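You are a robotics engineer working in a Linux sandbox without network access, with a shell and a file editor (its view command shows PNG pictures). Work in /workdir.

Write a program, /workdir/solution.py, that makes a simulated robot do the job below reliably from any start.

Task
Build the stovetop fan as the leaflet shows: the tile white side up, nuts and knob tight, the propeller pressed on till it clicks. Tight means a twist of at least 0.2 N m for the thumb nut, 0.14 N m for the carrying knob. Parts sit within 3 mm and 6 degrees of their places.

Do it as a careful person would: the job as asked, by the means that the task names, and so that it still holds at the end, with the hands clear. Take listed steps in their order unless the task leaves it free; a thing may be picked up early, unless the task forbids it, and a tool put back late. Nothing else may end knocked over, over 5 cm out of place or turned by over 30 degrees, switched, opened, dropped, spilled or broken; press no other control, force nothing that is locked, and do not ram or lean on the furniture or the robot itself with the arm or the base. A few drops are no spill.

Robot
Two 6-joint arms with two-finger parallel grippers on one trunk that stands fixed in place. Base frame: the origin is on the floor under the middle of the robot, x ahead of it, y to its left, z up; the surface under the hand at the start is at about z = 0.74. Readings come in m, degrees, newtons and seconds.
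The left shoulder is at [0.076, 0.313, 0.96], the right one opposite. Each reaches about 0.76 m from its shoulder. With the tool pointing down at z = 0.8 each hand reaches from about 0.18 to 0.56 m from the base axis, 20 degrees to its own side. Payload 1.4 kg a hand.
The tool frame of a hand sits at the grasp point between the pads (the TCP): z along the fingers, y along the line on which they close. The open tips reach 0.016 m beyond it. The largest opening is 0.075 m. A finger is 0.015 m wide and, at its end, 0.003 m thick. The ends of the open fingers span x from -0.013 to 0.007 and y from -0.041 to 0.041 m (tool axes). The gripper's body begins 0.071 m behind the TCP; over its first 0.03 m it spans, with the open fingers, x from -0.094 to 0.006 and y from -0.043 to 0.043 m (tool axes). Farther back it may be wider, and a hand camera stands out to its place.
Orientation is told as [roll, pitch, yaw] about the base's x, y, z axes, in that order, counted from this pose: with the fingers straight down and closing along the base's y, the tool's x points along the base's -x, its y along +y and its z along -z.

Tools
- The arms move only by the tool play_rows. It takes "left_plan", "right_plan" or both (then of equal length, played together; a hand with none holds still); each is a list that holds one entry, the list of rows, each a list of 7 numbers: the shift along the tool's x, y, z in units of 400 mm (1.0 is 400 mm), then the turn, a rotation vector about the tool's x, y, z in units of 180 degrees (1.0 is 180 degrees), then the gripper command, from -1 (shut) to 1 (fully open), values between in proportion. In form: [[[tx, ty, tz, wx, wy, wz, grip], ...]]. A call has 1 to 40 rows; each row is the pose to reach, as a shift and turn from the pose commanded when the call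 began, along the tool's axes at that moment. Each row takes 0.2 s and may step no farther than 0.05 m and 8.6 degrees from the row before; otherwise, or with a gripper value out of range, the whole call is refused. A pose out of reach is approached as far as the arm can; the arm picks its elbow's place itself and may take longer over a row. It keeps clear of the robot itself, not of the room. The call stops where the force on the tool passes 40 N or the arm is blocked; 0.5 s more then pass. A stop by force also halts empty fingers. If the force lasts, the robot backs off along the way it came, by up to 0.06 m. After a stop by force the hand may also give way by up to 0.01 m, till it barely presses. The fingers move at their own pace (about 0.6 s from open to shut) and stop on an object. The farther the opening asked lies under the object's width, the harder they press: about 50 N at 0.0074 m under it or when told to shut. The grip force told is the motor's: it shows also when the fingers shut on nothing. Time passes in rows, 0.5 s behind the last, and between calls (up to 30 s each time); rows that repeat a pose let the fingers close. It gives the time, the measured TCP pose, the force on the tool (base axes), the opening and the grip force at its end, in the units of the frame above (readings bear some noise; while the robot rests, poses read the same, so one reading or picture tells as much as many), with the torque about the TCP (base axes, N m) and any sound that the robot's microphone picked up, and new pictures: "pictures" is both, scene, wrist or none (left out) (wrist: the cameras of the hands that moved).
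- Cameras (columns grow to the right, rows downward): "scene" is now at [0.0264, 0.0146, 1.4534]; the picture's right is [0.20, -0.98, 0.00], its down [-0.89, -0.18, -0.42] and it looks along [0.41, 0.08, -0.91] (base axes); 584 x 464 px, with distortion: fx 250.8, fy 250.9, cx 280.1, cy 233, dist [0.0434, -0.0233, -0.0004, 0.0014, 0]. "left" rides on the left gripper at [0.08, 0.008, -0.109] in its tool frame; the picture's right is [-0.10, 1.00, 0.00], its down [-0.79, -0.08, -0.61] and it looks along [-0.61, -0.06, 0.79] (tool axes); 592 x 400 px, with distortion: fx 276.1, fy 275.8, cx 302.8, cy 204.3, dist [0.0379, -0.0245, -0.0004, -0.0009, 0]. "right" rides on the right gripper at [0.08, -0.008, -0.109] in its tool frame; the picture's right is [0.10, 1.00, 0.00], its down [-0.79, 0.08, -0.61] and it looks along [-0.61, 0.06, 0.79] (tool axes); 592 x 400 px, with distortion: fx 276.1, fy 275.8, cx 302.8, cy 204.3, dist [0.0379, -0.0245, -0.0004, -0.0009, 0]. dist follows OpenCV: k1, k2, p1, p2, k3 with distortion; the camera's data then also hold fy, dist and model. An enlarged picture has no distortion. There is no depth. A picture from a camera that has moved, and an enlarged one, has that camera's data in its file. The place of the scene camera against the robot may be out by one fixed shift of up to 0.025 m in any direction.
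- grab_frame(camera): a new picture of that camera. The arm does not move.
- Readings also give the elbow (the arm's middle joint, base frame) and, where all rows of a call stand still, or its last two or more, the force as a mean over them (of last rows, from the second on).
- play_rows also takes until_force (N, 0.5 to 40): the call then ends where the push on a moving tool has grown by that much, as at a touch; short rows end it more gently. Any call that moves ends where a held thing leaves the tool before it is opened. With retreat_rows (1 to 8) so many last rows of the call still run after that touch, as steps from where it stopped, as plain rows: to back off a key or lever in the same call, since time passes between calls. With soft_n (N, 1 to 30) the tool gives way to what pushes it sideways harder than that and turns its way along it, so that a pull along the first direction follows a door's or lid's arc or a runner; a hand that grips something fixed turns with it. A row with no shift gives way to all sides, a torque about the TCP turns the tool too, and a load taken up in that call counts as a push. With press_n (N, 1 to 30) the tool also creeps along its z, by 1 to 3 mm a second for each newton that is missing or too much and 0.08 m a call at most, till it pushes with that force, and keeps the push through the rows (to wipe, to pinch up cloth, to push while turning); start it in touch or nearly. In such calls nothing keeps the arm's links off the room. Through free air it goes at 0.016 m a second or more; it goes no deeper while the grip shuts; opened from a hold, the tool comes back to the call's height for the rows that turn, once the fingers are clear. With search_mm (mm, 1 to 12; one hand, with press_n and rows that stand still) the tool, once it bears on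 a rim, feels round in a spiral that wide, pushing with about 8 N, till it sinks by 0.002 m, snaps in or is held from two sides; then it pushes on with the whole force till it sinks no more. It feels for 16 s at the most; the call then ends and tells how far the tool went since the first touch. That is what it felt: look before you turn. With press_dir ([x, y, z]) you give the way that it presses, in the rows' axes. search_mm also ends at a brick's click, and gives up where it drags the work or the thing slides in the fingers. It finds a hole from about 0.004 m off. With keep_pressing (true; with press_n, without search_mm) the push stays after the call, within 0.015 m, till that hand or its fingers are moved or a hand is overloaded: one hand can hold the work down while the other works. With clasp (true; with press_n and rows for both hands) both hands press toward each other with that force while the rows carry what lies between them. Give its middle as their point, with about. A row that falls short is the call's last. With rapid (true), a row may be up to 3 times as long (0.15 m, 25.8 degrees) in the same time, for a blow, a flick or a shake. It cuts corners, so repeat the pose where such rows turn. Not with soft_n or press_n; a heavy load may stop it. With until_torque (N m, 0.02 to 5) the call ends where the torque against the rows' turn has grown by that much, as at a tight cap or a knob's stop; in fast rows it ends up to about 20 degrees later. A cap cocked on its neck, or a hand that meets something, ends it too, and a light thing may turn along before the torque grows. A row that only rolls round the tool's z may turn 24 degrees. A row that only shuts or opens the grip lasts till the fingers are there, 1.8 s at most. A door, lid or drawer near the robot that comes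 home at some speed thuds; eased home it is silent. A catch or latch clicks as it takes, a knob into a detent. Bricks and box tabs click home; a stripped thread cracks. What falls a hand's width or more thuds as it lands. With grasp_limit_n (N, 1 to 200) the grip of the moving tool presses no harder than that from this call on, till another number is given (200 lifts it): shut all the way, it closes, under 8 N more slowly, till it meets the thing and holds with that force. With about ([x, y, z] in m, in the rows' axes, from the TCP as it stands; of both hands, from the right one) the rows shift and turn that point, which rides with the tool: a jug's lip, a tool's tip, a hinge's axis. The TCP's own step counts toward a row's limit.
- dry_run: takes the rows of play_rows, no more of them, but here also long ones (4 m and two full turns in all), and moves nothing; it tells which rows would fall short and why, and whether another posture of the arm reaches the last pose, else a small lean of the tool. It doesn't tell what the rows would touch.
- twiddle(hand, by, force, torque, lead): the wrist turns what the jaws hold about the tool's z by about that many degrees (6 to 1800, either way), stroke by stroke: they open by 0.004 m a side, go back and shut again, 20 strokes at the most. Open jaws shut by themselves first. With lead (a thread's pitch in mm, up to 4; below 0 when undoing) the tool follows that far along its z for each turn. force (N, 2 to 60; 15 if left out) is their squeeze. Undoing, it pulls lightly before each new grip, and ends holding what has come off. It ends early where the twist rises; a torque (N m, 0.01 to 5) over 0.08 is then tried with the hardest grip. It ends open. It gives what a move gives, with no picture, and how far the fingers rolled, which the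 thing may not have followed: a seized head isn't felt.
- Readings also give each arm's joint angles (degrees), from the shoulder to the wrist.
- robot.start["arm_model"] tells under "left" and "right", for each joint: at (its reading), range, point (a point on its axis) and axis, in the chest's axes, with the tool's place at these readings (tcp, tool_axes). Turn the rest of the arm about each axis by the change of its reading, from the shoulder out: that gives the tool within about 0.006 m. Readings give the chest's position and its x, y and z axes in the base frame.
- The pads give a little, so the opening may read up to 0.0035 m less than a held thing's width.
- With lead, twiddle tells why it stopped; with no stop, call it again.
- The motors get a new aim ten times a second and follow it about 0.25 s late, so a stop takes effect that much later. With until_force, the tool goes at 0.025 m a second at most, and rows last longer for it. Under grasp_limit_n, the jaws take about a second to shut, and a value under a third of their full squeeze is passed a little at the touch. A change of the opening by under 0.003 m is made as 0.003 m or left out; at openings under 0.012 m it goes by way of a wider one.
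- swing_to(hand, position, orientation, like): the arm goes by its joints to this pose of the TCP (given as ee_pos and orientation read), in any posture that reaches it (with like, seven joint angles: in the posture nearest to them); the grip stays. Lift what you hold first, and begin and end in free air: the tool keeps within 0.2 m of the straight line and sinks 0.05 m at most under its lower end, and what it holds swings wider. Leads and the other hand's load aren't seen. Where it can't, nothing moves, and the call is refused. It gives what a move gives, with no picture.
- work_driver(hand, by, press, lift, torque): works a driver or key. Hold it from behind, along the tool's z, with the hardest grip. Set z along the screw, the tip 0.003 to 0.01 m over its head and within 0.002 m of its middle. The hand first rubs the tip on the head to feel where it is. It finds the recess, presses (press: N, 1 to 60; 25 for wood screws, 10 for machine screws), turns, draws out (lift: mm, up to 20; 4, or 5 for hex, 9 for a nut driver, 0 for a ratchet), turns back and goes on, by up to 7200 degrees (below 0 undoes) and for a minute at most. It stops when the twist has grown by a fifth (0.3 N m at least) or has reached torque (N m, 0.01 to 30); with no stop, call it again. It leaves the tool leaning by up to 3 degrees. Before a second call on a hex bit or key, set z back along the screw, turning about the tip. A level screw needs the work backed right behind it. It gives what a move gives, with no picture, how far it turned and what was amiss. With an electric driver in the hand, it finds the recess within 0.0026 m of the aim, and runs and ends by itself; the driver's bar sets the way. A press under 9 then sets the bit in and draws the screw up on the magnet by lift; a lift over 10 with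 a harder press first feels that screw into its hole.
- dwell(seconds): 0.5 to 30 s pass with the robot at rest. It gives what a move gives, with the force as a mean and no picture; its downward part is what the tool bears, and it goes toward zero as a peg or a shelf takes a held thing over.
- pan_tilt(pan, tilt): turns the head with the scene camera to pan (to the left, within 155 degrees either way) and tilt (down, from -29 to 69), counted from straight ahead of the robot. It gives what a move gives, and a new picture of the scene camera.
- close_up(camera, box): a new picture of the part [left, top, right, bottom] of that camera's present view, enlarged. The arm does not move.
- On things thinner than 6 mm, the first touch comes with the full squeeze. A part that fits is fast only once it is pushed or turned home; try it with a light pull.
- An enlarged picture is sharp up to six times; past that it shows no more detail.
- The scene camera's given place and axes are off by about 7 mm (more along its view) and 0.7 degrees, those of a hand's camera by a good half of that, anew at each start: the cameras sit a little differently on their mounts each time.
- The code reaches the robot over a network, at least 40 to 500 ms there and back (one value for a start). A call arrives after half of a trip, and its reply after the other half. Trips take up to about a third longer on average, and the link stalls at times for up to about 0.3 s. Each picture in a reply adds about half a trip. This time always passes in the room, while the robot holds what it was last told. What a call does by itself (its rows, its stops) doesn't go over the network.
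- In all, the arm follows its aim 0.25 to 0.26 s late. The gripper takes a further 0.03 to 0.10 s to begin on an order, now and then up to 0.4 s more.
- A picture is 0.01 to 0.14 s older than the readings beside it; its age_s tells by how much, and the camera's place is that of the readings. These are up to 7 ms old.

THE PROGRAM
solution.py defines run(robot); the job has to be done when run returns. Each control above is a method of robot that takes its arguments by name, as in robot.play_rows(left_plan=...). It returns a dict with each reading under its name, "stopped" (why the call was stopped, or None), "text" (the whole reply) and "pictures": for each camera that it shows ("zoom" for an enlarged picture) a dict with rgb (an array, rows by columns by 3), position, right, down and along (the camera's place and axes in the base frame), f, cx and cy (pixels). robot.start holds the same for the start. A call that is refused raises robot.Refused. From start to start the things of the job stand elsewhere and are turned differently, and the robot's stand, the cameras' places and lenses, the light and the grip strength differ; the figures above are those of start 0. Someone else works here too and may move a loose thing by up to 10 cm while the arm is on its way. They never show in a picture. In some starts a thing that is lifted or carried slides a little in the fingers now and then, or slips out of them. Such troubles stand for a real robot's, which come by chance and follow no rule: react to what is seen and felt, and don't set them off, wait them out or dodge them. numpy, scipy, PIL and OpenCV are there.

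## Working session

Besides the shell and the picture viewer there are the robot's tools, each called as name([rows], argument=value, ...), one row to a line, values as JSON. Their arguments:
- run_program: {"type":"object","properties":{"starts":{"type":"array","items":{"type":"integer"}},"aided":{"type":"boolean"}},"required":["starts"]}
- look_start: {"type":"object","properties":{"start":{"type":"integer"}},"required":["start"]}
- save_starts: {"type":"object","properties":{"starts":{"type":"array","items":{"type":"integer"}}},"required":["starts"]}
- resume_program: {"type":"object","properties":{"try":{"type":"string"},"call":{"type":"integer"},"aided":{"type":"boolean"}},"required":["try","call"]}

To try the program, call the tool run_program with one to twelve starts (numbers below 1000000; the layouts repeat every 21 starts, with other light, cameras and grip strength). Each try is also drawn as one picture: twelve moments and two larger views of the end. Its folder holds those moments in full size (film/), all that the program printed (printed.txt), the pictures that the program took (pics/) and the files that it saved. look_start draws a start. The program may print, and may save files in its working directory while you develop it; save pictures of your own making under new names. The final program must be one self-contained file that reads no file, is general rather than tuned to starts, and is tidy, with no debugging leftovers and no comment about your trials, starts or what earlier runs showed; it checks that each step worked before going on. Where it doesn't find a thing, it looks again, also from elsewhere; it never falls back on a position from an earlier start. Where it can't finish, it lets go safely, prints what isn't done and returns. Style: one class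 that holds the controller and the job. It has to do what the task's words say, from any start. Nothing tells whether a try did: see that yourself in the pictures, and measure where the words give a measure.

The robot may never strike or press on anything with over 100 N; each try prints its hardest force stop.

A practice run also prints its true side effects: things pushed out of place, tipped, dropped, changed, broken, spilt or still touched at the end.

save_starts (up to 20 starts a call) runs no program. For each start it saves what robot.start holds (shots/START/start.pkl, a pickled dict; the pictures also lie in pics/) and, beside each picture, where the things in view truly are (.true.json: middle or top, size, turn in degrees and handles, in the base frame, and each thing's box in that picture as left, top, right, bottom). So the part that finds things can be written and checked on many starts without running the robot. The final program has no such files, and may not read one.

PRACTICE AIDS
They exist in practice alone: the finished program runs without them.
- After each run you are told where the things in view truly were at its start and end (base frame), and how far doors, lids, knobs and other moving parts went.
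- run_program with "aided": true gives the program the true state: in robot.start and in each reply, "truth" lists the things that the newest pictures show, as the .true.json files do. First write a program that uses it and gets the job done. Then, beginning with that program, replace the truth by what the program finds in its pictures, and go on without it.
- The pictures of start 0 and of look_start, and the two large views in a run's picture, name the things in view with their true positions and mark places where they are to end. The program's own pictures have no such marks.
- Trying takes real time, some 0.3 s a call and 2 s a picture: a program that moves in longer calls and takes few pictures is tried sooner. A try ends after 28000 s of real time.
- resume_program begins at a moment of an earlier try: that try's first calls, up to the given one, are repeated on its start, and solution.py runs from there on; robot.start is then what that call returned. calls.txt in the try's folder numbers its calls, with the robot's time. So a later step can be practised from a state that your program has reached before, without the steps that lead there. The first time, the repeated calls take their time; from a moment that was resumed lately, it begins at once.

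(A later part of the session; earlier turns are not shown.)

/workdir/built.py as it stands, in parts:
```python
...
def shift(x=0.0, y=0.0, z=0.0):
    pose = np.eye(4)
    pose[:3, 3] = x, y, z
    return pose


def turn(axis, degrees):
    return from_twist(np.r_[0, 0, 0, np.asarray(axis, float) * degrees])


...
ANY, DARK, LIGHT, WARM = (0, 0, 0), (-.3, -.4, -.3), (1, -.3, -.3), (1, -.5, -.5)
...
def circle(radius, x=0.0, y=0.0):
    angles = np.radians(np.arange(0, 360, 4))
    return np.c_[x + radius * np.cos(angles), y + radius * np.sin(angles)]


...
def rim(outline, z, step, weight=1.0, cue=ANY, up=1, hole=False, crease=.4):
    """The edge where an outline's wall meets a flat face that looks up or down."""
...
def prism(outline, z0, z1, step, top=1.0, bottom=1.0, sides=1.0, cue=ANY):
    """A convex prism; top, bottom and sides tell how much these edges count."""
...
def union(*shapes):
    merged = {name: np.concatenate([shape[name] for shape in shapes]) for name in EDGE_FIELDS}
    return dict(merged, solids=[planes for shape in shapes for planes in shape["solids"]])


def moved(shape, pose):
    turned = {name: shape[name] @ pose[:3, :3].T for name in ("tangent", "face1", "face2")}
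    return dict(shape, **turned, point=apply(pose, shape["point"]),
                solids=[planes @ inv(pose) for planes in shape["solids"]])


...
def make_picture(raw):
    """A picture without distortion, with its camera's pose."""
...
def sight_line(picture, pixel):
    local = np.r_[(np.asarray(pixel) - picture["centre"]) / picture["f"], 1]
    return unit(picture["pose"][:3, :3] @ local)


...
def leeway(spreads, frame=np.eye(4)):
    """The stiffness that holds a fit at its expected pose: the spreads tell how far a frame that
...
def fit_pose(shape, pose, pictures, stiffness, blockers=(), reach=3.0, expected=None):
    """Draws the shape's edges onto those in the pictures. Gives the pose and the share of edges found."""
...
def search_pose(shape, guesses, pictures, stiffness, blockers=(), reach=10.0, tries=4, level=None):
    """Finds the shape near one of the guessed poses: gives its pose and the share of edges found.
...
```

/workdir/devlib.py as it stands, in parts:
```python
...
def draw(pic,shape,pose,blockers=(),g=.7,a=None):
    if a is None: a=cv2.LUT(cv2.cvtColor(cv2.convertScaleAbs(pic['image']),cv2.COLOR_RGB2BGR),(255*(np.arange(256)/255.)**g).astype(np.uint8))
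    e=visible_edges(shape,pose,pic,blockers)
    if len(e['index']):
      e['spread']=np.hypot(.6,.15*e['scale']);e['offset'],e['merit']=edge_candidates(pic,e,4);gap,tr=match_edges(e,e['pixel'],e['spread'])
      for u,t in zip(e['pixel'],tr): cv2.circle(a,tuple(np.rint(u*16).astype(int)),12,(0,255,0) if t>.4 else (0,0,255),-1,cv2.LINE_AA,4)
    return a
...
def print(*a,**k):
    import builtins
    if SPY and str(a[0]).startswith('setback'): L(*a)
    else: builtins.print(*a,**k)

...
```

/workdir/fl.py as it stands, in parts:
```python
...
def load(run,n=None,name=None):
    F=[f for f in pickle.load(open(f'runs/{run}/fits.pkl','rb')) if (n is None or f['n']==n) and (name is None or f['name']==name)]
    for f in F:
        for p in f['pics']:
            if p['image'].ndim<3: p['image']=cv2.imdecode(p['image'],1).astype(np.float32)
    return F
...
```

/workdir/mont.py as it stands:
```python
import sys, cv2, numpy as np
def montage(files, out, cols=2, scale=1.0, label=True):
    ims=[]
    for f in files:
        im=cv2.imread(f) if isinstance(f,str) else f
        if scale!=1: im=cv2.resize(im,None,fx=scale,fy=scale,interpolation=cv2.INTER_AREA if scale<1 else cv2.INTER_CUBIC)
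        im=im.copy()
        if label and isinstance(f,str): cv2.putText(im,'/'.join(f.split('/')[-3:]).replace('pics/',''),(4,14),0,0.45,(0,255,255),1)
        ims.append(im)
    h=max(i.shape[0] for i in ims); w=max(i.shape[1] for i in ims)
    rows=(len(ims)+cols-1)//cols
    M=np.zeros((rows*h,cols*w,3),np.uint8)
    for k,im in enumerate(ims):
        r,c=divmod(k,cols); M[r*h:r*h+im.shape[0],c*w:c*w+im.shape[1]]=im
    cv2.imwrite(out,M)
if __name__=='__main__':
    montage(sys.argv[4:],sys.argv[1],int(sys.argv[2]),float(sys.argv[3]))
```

View /workdir/tmp/disc.png

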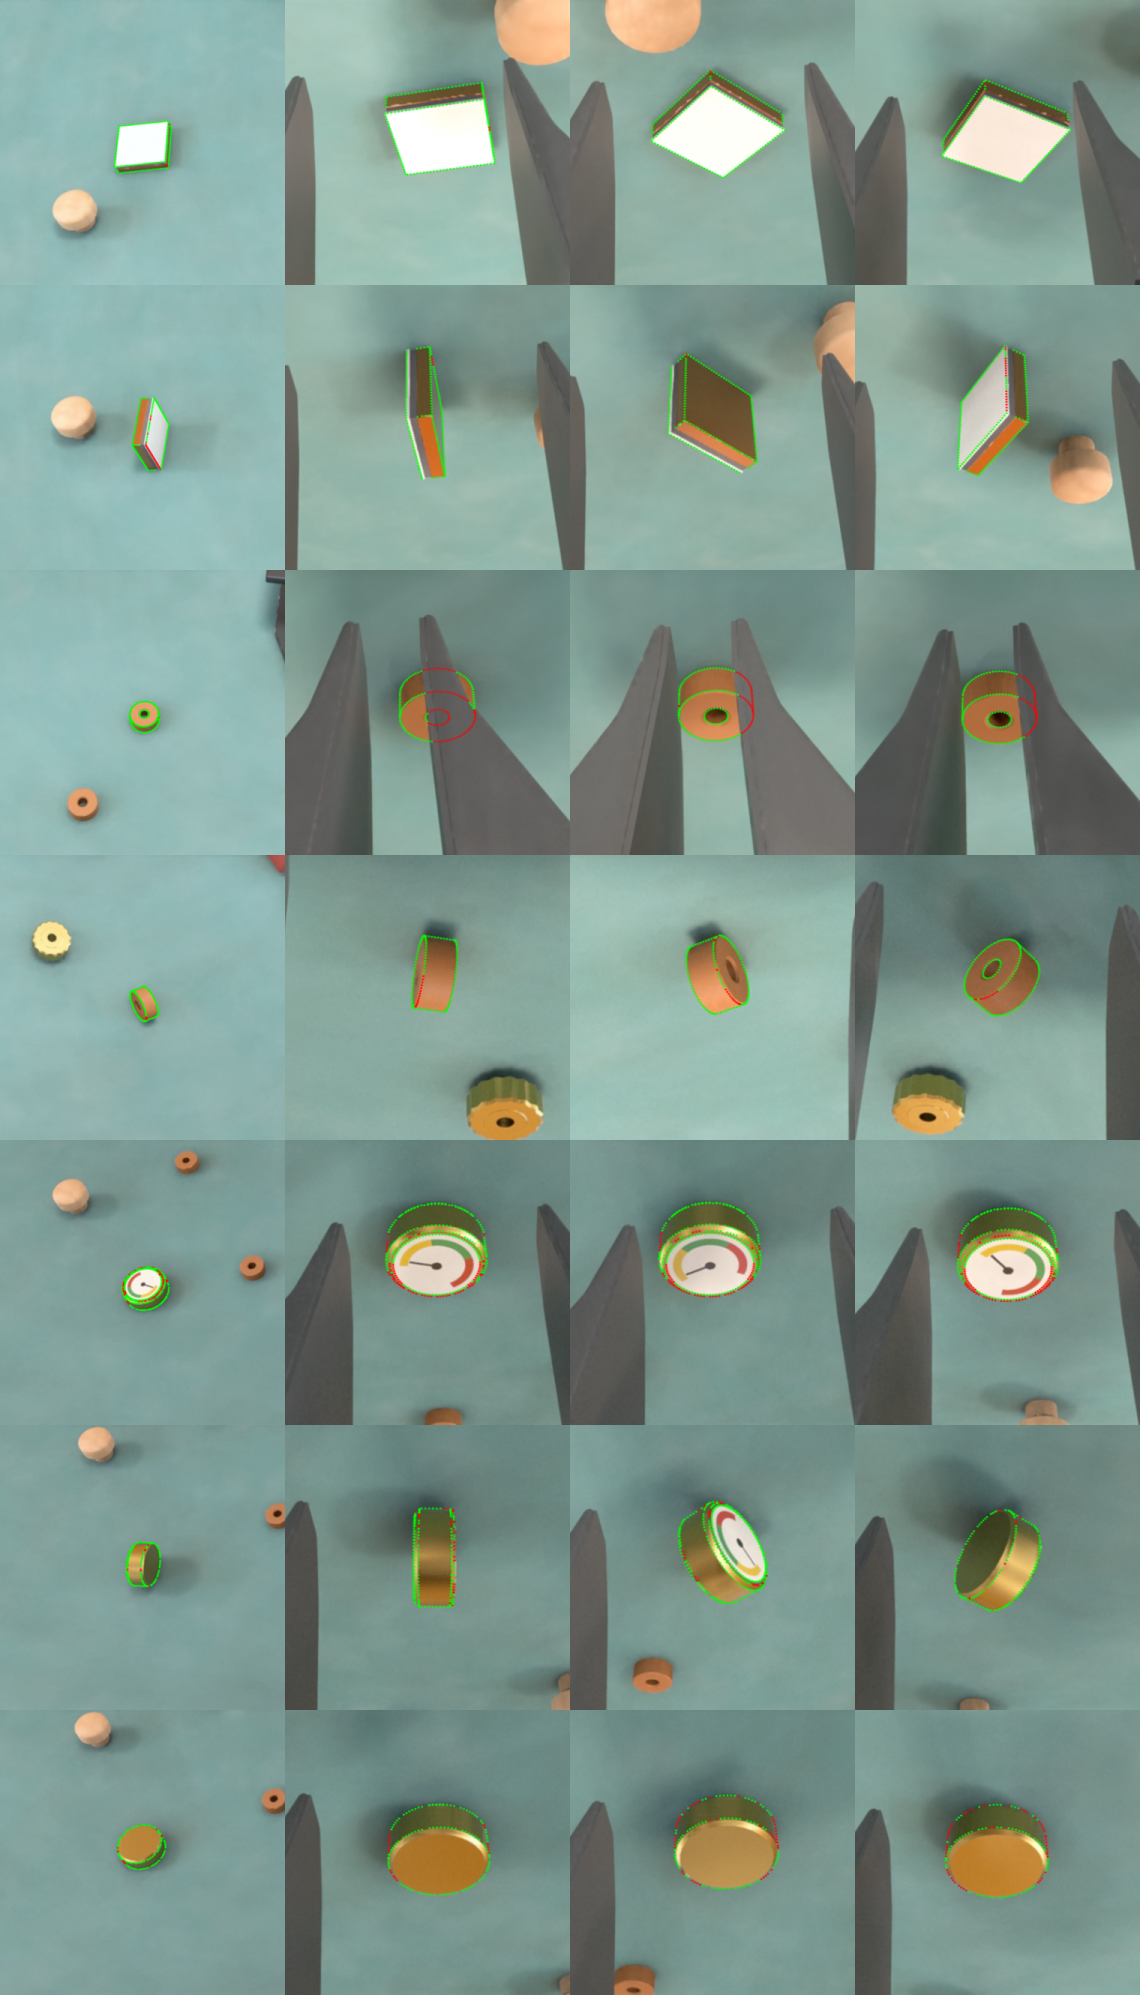

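```bash
cd /workdir; grep -E "fit nut|setback|PICK|TRUE" runs/070_start1/log.txt | cut -c1-150 | head -40; ls runs/070_start1/fits | grep nut; grep -E "fit nut|setback|PICK nut" runs/068_start1/log.txt | cut -c1-140 | tail -32
```

```text
[28 20s]   fit nut q=0.79 at [ 508.63 -294.29  740.73] yaw 1.3 tilt 0.2 d [-0.72  0.3   0.73  0.19 -0.04  1.31]
[29 20s]   fit nut q=0.80 at [ 381.08 -330.25  741.48] yaw -0.6 tilt 0.2 d [-1.45  1.29  1.48  0.14 -0.06 -0.6 ]
[67 116s]   fit nut q=0.79 at [ 493.32 -288.07  742.79] yaw -5.0 tilt 0.2 d [-2.03  1.52  2.79  0.15 -0.07 -4.98]
[68 116s]   fit nut q=0.79 at [ 366.6  -325.8   741.45] yaw 2.7 tilt 0.1 d [-0.93  0.75  1.45  0.11 -0.06  2.73]
[69 116s] TRUE nut [0.381, -0.318, 0.747] 40.0 0 [0.027, 0.027, 0.014]
[76 152s] PICK nut ('right', np.int64(460), np.float64(-37.8)) [ 366.6 -325.8]
[90 175s] setback the right arm was stopped: stopped in row 7 (right hand): the held thing left the tool; the commanded pose is now the measured one
[114 185s]   fit nut q=0.79 at [ 494.43 -288.77  741.08] yaw -2.5 tilt 0.2 d [-0.92  0.83  1.08  0.16 -0.04 -2.49]
[115 185s]   fit nut- q=0.45 at [ 498.69 -291.76  733.77] yaw -50.4 tilt 0.4 d [ -5.95   4.74  -6.23   0.44  -0.14 129.61]
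[116 185s]   fit nut- q=0.50 at [ 332.82 -341.12  739.77] yaw -44.7 tilt 0.2 d [ -0.44   2.63  -0.23  -0.23   0.09 135.26]
[117 185s]   fit nut- q=0.27 at [850.31 461.42 739.63] yaw 125.8 tilt 0.2 d [ 22.52   7.8   -0.37   0.07   0.15 -54.18]
[118 185s]   fit nut- q=0.24 at [855.1  465.03 740.04] yaw 125.4 tilt 0.3 d [ -3.05 -12.64   0.04   0.11   0.24 -54.56]
[119 185s]   fit nut-- q=0.55 at [ 496.62 -290.14  740.5 ] yaw 8.3 tilt 0.2 d [ 0.45 -0.04  0.5  -0.01 -0.18  8.26]
[120 185s]   fit nut-- q=0.59 at [ 333.3  -342.14  740.81] yaw 10.7 tilt 0.3 d [-0.81 -0.02  0.81 -0.33 -0.03 10.72]
[121 185s]   fit nut-- q=0.15 at [852.34 455.33 740.39] yaw -1.8 tilt 0.1 d [-27.97 -18.84   0.39  -0.03  -0.05  -1.78]
[122 185s]   fit nut-- q=0.14 at [851.77 454.9  740.43] yaw -2.1 tilt 0.1 d [-7.52 -2.26  0.43 -0.03 -0.07 -2.13]
[123 185s]   fit nut q=0.72 at [ 331.57 -340.1   742.19] yaw -7.9 tilt 0.1 d [-2.01  1.42  2.19  0.13  0.06 -7.88]
[124 185s]   fit nut- q=0.49 at [ 332.92 -341.09  739.69] yaw -45.2 tilt 0.2 d [ -0.54   2.6   -0.31  -0.19   0.06 134.78]
[125 185s]   fit nut- q=0.30 at [844.81 457.35 739.78] yaw 124.2 tilt 0.3 d [ 28.02  11.87  -0.22   0.12   0.27 -55.83]
[126 185s]   fit nut- q=0.27 at [855.45 465.28 739.65] yaw 126.3 tilt 0.2 d [ -3.4  -12.9   -0.35   0.11   0.19 -53.7 ]
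[127 185s]   fit nut- q=0.29 at [860.05 419.86 740.79] yaw -108.9 tilt 0.1 d [12.78 15.7   0.79 -0.06  0.11 71.12]
[128 185s]   fit nut-- q=0.67 at [ 332.57 -341.25  742.59] yaw -16.1 tilt 0.2 d [ -1.54   0.87   2.59  -0.16  -0.16 -16.06]
[132 234s] TRUE block [0.587, 0.217, 0.79] -105.0 0 [0.15, 0.059, 0.101]
[139 250s] PICK block ('left', np.int64(0), np.float64(50.0)) [581.53 208.95]
[165 302s] TRUE block [0.587, 0.217, 0.79] -105.0 0 [0.15, 0.059, 0.101]
[172 317s] PICK block ('left', np.int64(180), np.float64(-42.0)) [459.95 240.4 ]
[197 362s] TRUE block [0.587, 0.217, 0.79] -105.0 0 [0.15, 0.059, 0.101]
0028_nut0.jpg
0029_nut0.jpg
0067_nut0.jpg
0068_nut0.jpg
0114_nut0.jpg
0115_nut-0.jpg
0116_nut-0.jpg
0117_nut-0.jpg
0118_nut-0.jpg
0119_nut--0.jpg
0120_nut--0.jpg
0121_nut--0.jpg
0122_nut--0.jpg
0123_nut0.jpg
0124_nut-0.jpg
0125_nut-0.jpg
0126_nut-0.jpg
0127_nut-0.jpg
0128_nut--0.jpg
[874 1437s]   fit nut q=0.00 at [388.67 -22.38 835.72] yaw -44.7 tilt 0.4 d [ 0.  0.  0. -0.  0. -0.]
[874 1437s] setback: the nut does not show on its stud
[897 1476s]   fit nut q=0.36 at [60.58 -0.58 91.61] yaw 0.6 tilt 10.7 d [ 0.58 -0.58 -1.99 -9.95 -3.88  0.29]
[897 1476s]   fit nut q=0.54 at [60.07  0.76 87.64] yaw -0.5 tilt 1.4 d [ 0.07  0.76 -5.96  1.31  0.49 -0.53]
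[904 1497s]   fit nut q=0.29 at [387.73 -23.71 837.4 ] yaw -44.9 tilt 0.4 d [ 0.03  0.08 -0.23 -0.    0.   -0.  ]
[904 1497s]   fit nut q=0.28 at [387.71 -23.69 837.51] yaw -44.9 tilt 0.4 d [ 0.    0.09 -2.12 -0.01  0.   -0.  ]
[904 1497s]   fit nut q=0.30 at [387.71 -23.74 836.71] yaw -44.9 tilt 0.4 d [0.03 0.05 1.07 0.   0.   0.  ]
[904 1497s] setback: the nut does not show on its stud
[927 1536s]   fit nut q=0.36 at [60.56 -0.48 91.55] yaw 0.6 tilt 10.8 d [ 0.56 -0.48 -2.05 -9.95 -4.15  0.26]
[927 1536s]   fit nut q=0.56 at [60.06  0.72 87.74] yaw 0.9 tilt 0.5 d [ 0.06  0.72 -5.86  0.4   0.24  0.93]
[934 1555s]   fit nut q=0.00 at [388.66 -22.78 837.65] yaw -44.8 tilt 0.4 d [ 0. -0. -0.  0.  0. -0.]
[934 1555s]   fit nut q=0.00 at [388.66 -22.77 839.65] yaw -44.8 tilt 0.4 d [ 0. -0.  0.  0.  0. -0.]
[934 1555s]   fit nut q=0.00 at [388.67 -22.79 835.65] yaw -44.8 tilt 0.4 d [-0.  0.  0.  0.  0. -0.]
[934 1555s] setback: the nut does not show on its stud
[957 1593s]   fit nut q=0.36 at [60.51 -0.34 91.46] yaw 0.7 tilt 10.6 d [ 0.51 -0.34 -2.14 -9.93 -3.8   0.4 ]
[957 1593s]   fit nut q=0.55 at [60.05  0.8  87.71] yaw -0.3 tilt 0.6 d [ 0.05  0.8  -5.89  0.47  0.29 -0.28]
[964 1612s]   fit nut q=0.30 at [388.2  -23.18 835.39] yaw -45.0 tilt 0.3 d [ 0.08  0.25 -1.58 -0.02  0.01  0.  ]
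[964 1612s]   fit nut q=0.30 at [388.21 -23.15 835.57] yaw -45.0 tilt 0.3 d [ 0.06  0.27 -3.39 -0.03  0.    0.  ]
[964 1612s]   fit nut q=0.39 at [388.22 -23.14 828.98] yaw -45.0 tilt 0.3 d [ 0.03  0.28 -5.98 -0.06  0.01 -0.  ]
[964 1612s] setback: the nut does not show on its stud
[987 1650s]   fit nut q=0.36 at [60.56 -0.31 91.46] yaw 0.6 tilt 10.7 d [ 0.56 -0.31 -2.14 -9.74 -4.37  0.2 ]
[987 1650s]   fit nut q=0.52 at [60.02  0.84 87.64] yaw -0.6 tilt 0.8 d [ 0.02  0.84 -5.96  0.63  0.51 -0.58]
[994 1672s]   fit nut q=0.29 at [388.34 -23.21 836.36] yaw -45.0 tilt 0.4 d [ 0.11  0.31 -1.39 -0.04  0.01  0.  ]
[994 1672s]   fit nut q=0.29 at [388.35 -23.18 836.5 ] yaw -45.0 tilt 0.4 d [ 0.09  0.33 -3.25 -0.04  0.01  0.  ]
[994 1672s]   fit nut q=0.27 at [388.13 -23.28 830.32] yaw -45.0 tilt 0.4 d [-0.03  0.08 -5.43 -0.04  0.01 -0.  ]
[994 1672s] setback: the nut does not show on its stud
[1017 1710s]   fit nut q=0.36 at [60.49 -0.32 91.48] yaw -0.3 tilt 10.8 d [  0.49  -0.32  -2.12 -10.13  -3.75  -0.6 ]
[1017 1710s]   fit nut q=0.56 at [59.99  0.9  87.67] yaw 0.0 tilt 0.5 d [-0.01  0.9  -5.93  0.5   0.01  0.  ]
[1024 1729s]   fit nut q=0.00 at [388.54 -22.76 837.31] yaw -44.8 tilt 0.4 d [ 0. -0.  0. -0.  0. -0.]
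[1024 1729s]   fit nut q=0.00 at [388.53 -22.75 839.31] yaw -44.8 tilt 0.4 d [ 0. -0.  0. -0.  0. -0.]
[1024 1729s]   fit nut q=0.00 at [388.54 -22.78 835.31] yaw -44.8 tilt 0.4 d [ 0. -0.  0. -0.  0. -0.]
[1024 1729s] setback: the nut does not show on its stud
```

```bash
cd /workdir; grep -E "setback|PICK|STEP" runs/068_start1/log.txt | cut -c1-150 | tail -16; ls runs/068_start1/fits | grep nut | tr '\n' ' '; ls runs/068_start1/pics | wc -l; ls runs/068_start1/pics | tail -5
```

```text
[376 595s] setback: the left arm was stopped: stopped in row 5 (left hand): the held thing left the tool; the commanded pose is now the measured one
[401 634s] PICK block ('left', 0, 10) [516.73 212.82]
[460 714s] STEP 7 the first thumb nut cpu 119
[460 714s] PICK nut ('right', 10, 0) [ 494.28 -286.31]
[476 741s] setback: the right arm was stopped: stopped in row 7 (right hand): the held thing left the tool; the commanded pose is now the measured one
[495 751s] PICK nut ('right', 10, 0) [ 366.98 -324.4 ]
[541 822s] setback: the nut does not show between the fingers
[568 853s] PICK nut ('right', 0, 0) [ 385.7 -318.6]
[735 1274s] STEP 8 the second thumb nut cpu 150
[735 1274s] PICK nut ('right', 10, 0) [ 477.3  -321.57]
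[874 1437s] setback: the nut does not show on its stud
[904 1497s] setback: the nut does not show on its stud
[934 1555s] setback: the nut does not show on its stud
[964 1612s] setback: the nut does not show on its stud
[994 1672s] setback: the nut does not show on its stud
[1024 1729s] setback: the nut does not show on its stud
0028_nut0.jpg 0029_nut0.jpg 0067_nut0.jpg 0068_nut0.jpg 0130_nut0.jpg 0131_nut0.jpg 0396_nut0.jpg 0397_nut0.jpg 0463_nut0.jpg 0465_nut0.jpg 0467_nut0.jpg 0469_nut0.jpg 0471_nut0.jpg 0473_nut0.jpg 0475_nut0.jpg 0494_nut0.jpg 0495_nut0.jpg 0498_nut0.jpg 0500_nut0.jpg 0502_nut0.jpg 0504_nut0.jpg 0506_nut0.jpg 0508_nut0.jpg 0511_nut0.jpg 0514_nut0.jpg 0517_nut0.jpg 0520_nut0.jpg 0523_nut0.jpg 0526_nut0.jpg 0529_nut0.jpg 0532_nut0.jpg 0535_nut0.jpg 0538_nut0.jpg 0541_nut0.jpg 0547_nut0.jpg 0553_nut0.jpg 0567_nut0.jpg 0568_nut0.jpg 0571_nut0.jpg 0573_nut0.jpg 0575_nut0.jpg 0577_nut0.jpg 0579_nut0.jpg 0583_nut0.jpg 0586_nut0.jpg 0589_nut0.jpg 0592_nut0.jpg 0595_nut0.jpg 0598_nut0.jpg 0601_nut0.jpg 0604_nut0.jpg 0606_nut0.jpg 0615_nut0.jpg 0633_nut0.jpg 0651_nut0.jpg 0668_nut0.jpg 0734_nut0.jpg 0738_nut0.jpg 0740_nut0.jpg 0742_nut0.jpg 0744_nut0.jpg 0746_nut0.jpg 0748_nut0.jpg 0751_nut0.jpg 0754_nut0.jpg 0757_nut0.jpg 0760_nut0.jpg 0763_nut0.jpg 0766_nut0.jpg 0769_nut0.jpg 0772_nut0.jpg 0775_nut0.jpg 0778_nut0.jpg 0781_nut0.jpg 0784_nut0.jpg 0787_nut0.jpg 0790_nut0.jpg 0793_nut0.jpg 0796_nut0.jpg 0799_nut0.jpg 0802_nut0.jpg 0805_nut0.jpg 0808_nut0.jpg 0811_nut0.jpg 0814_nut0.jpg 0817_nut0.jpg 0820_nut0.jpg 0823_nut0.jpg 0826_nut0.jpg 0829_nut0.jpg 0832_nut0.jpg 0835_nut0.jpg 0838_nut0.jpg 0841_nut0.jpg 0844_nut0.jpg 0847_nut0.jpg 0850_nut0.jpg 0853_nut0.jpg 0856_nut0.jpg 0859_nut0.jpg 0862_nut0.jpg 0864_nut0.jpg 0874_nut0.jpg 0897_nut0.jpg 0897_nut1.jpg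 0904_nut0.jpg 0927_nut0.jpg 0927_nut1.jpg 0934_nut0.jpg 0957_nut0.jpg 0957_nut1.jpg 0964_nut0.jpg 0987_nut0.jpg 0987_nut1.jpg 0994_nut0.jpg 1017_nut0.jpg 1017_nut1.jpg 1024_nut0.jpg 1214
992_zoom.png
998_zoom.json
998_zoom.png
999_zoom.json
999_zoom.png
```

```bash
cd /workdir; R=runs/068_start1; ls $R/pics | grep -E "^(73[7-9]|74[0-8]|75[0-4]|86[0-9]|87[0-4]|89[0-9])_.*png" | tr '\n' ' '; python3 mont.py tmp/m.png 3 .8 $R/fits/0738_nut0.jpg $R/fits/0740_nut0.jpg $R/fits/0744_nut0.jpg $R/fits/0748_nut0.jpg $R/fits/0897_nut0.jpg $R/fits/0897_nut1.jpg
```

```text
741_zoom.png 742_zoom.png 744_zoom.png 745_zoom.png 748_zoom.png 860_zoom.png 861_zoom.png 863_zoom.png 864_zoom.png 866_zoom.png 867_zoom.png 869_zoom.png 870_zoom.png 872_zoom.png 873_zoom.png 890_zoom.png 891_zoom.png 893_zoom.png 894_zoom.png 896_zoom.png 897_zoom.png 899_zoom.png 
```

View /workdir/tmp/m.png

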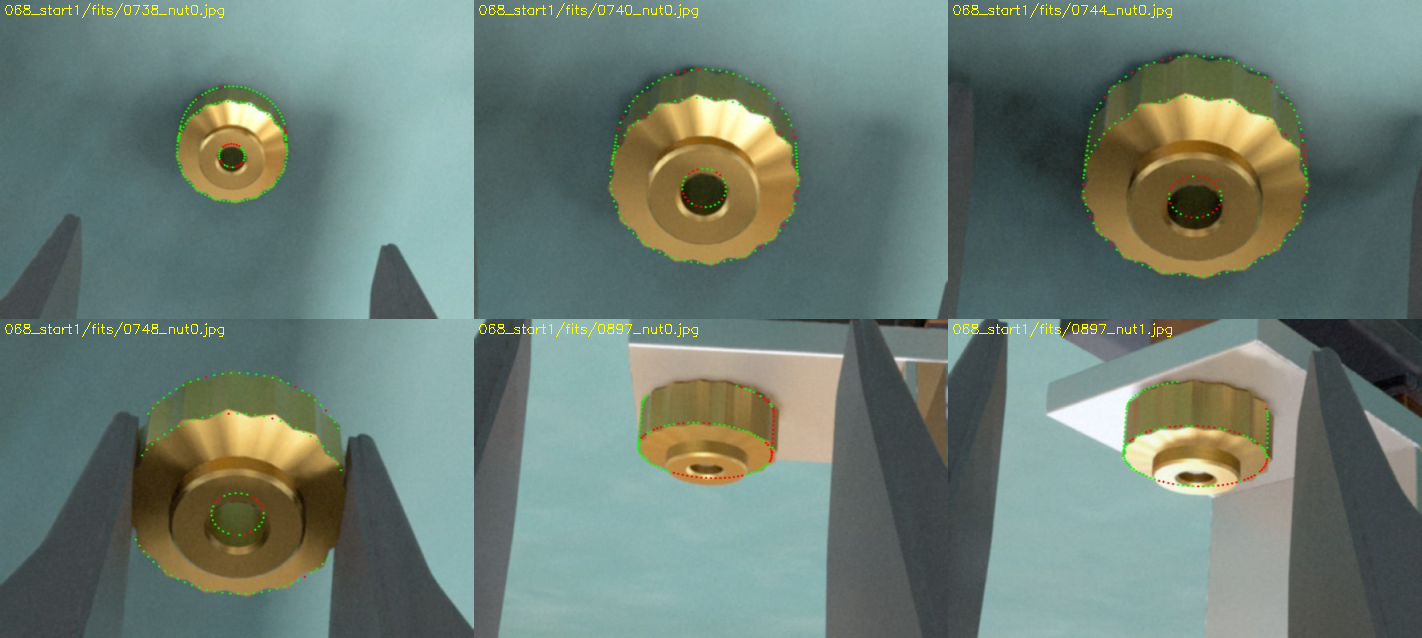

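```bash
cd /workdir; R=runs/068_start1; ls $R/pics | grep -E "^7[34].*" | tr '\n' ' '; cat $R/pics/742_zoom.json | head -40; grep -E "^\[(738|740|742|744|746|748) .*fit nut" $R/log.txt | cut -c1-120
```

```text
741_zoom.json 741_zoom.png 742_zoom.json 742_zoom.png 744_zoom.json 744_zoom.png 745_zoom.json 745_zoom.png 748_zoom.json 748_zoom.png 749_zoom.json 749_zoom.png {"position": [0.301, -0.0075, 0.9633], "right": [-0.9974, -0.0455, -0.0565], "down": [-0.0714, 0.7549, 0.6518], "along": [0.013, 0.6541, -0.7562], "f": 889.7, "cx": 314.1, "cy": 277.2, "age_s": 0.069}[738 1285s]   fit nut q=0.68 at [ 474.2  -324.67  737.36] yaw -5.2 tilt 0.9 d [-2.8  -3.37 -4.1  -0.4   0.76  0.  ]
[740 1288s]   fit nut q=0.65 at [ 474.44 -326.4   737.27] yaw -5.2 tilt 1.4 d [ 0.4  -1.69 -0.11 -0.26  0.44 -0.  ]
[742 1290s]   fit nut q=0.64 at [ 473.92 -326.18  736.58] yaw -5.2 tilt 1.8 d [-0.53  0.17 -0.69 -0.3   0.29 -0.  ]
[744 1292s]   fit nut q=0.65 at [ 473.65 -325.62  736.36] yaw -5.2 tilt 2.0 d [-0.31  0.54 -0.23 -0.37 -0.05 -0.  ]
[746 1295s]   fit nut q=0.64 at [ 473.86 -325.42  736.22] yaw -5.4 tilt 1.7 d [ 0.73  0.26 -0.22 -0.47  1.6   0.01]
[746 1295s]   fit nut q=0.65 at [ 473.78 -325.44  736.31] yaw -5.4 tilt 2.0 d [ 0.65  0.24 -0.14 -0.52  1.93  0.03]
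[746 1295s]   fit nut q=0.65 at [ 473.75 -325.44  736.33] yaw -5.4 tilt 2.1 d [ 0.62  0.23 -0.11 -0.53  1.96  0.04]
[748 1298s]   fit nut q=0.64 at [ 474.71 -325.02  781.92] yaw -5.3 tilt 1.4 d [ 0.67  0.06 -0.72  0.17 -0.58  0.05]
```

```bash
cd /workdir; cat > tmp/nutcal.py <<'P'
import pickle,sys,json,glob
exec(open('built.py').read())
np.set_printoptions(precision=2,suppress=True,linewidth=200)
exec(open('devlib.py').read().split('def draw(')[1].split('class Spy')[0].join(['def draw(','']))
from mont import montage
R='runs/068_start1'
def sig(a): a=cv2.resize(cv2.cvtColor(a,cv2.COLOR_BGR2GRAY),(37,25),interpolation=cv2.INTER_AREA).astype(float).ravel();a-=a.mean();return a/np.linalg.norm(a)
F=[f for f in glob.glob(R+'/pics/*_zoom.png') if 640<int(f.split('/')[-1].split('_')[0])<960]
S=np.array([sig(cv2.imread(f)) for f in F])
out=[]
for n in('0738_nut0','0740_nut0','0744_nut0','0897_nut0','0897_nut1'):
    c=S@sig(cv2.imread(f'{R}/fits/{n}.jpg'));f=F[c.argmax()];print(n,f,c.max())
    raw=json.load(open(f[:-3]+'json'));raw['rgb']=cv2.imread(f)[...,::-1];out.append(make_picture(raw))
pickle.dump(out,open('tmp/nutover.pkl','wb'))
P
python3 tmp/nutcal.py
```

```text
0738_nut0 runs/068_start1/pics/793_zoom.png 0.9983844656918037
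0740_nut0 runs/068_start1/pics/795_zoom.png 0.9960838023902215
0744_nut0 runs/068_start1/pics/799_zoom.png 0.9955446702241362
0897_nut0 runs/068_start1/pics/951_zoom.png 0.9988139501055885
0897_nut1 runs/068_start1/pics/954_zoom.png 0.9958155818450823
```

```bash
cd /workdir; cat > tmp/nutcal2.py <<'P'
import pickle,sys,json,glob
exec(open('built.py').read())
np.set_printoptions(precision=2,suppress=True,linewidth=200)
exec(open('devlib.py').read().split('def draw(')[1].split('class Spy')[0].join(['def draw(','']))
from mont import montage
P=pickle.load(open('tmp/nutover.pkl','rb'))
def mk(r=7.4,zc=2.2,z0=0,rh=3.1,zb=4):
    return union(prism(circle(13.35),zb,12.9,1,cue=WARM),rim(circle(3.1),14,.7,hole=True),
       prism(circle(r),z0,zc,1,top=0,cue=WARM),rim(circle(rh),z0,.7,hole=True,up=-1))
flip=shift(z=14)@turn(Y,180)
def fit(shape,pic,over=True):
    ray=sight_line(pic,pic['size']/2);eye=pic['pose'][:3,3];G=[]
    for d in (110,130,150,170,190,220):
        G.append(shift(*(eye+ray*d-7*Z)))
    return search_pose(moved(shape,flip) if over else shape,G,[pic],leeway([30,30,30,3,3,1]),(),15,10)
base=[fit(mk(),p) for p in P];print([round(b[1],2) for b in base])
def score(**k):
    s=moved(mk(**k),flip);return np.array([fit_pose(s,b[0],[p],leeway([30,30,30,3,3,1]),(),1.5)[1] for b,p in zip(base,P)])
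for r in(6.8,7,7.2,7.4,7.6):
  for z0 in(-.5,0,.5,1): sc=score(r=r,z0=z0);print(r,z0,sc,sc.mean().round(3))
for rh in(2.7,2.9,3.1,3.3,3.5): sc=score(rh=rh,r=7.2);print('rh',rh,sc,sc.mean().round(3))
montage([draw(p,moved(mk(),flip),b[0]) for b,p in zip(base,P)],'tmp/m.png',3,.8)
print('as upright',[round(fit(mk(),p,False)[1],2) for p in P])
P
python3 tmp/nutcal2.py
```

```text
[np.float64(0.68), np.float64(0.68), np.float64(0.68), np.float64(0.8), np.float64(0.78)]
6.8 -0.5 [0.6  0.59 0.62 0.68 0.68] 0.635
6.8 0 [0.62 0.58 0.6  0.74 0.71] 0.65
6.8 0.5 [0.63 0.59 0.62 0.68 0.66] 0.635
6.8 1 [0.64 0.6  0.63 0.65 0.62] 0.628
7 -0.5 [0.63 0.62 0.6  0.69 0.68] 0.646
7 0 [0.64 0.59 0.61 0.77 0.73] 0.669
7 0.5 [0.65 0.6  0.64 0.71 0.67] 0.653
7 1 [0.66 0.6  0.63 0.66 0.6 ] 0.632
7.2 -0.5 [0.65 0.64 0.65 0.7  0.7 ] 0.671
7.2 0 [0.67 0.62 0.64 0.79 0.76] 0.696
7.2 0.5 [0.68 0.62 0.64 0.72 0.69] 0.67
7.2 1 [0.67 0.62 0.65 0.68 0.66] 0.655
7.4 -0.5 [0.67 0.66 0.66 0.72 0.71] 0.684
7.4 0 [0.67 0.67 0.67 0.8  0.78] 0.717
7.4 0.5 [0.68 0.64 0.66 0.75 0.72] 0.69
7.4 1 [0.69 0.64 0.66 0.68 0.67] 0.666
7.6 -0.5 [0.68 0.66 0.66 0.71 0.72] 0.685
7.6 0 [0.69 0.67 0.69 0.79 0.78] 0.726
7.6 0.5 [0.68 0.66 0.68 0.76 0.75] 0.705
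7.6 1 [0.69 0.67 0.66 0.68 0.68] 0.675
rh 2.7 [0.63 0.64 0.65 0.78 0.74] 0.687
rh 2.9 [0.65 0.63 0.66 0.78 0.74] 0.694
rh 3.1 [0.67 0.62 0.64 0.79 0.76] 0.696
rh 3.3 [0.68 0.63 0.65 0.8  0.77] 0.705
rh 3.5 [0.69 0.63 0.66 0.8  0.78] 0.714
as upright [np.float64(0.7), np.float64(0.67), np.float64(0.65), np.float64(0.62), np.float64(0.68)]
```

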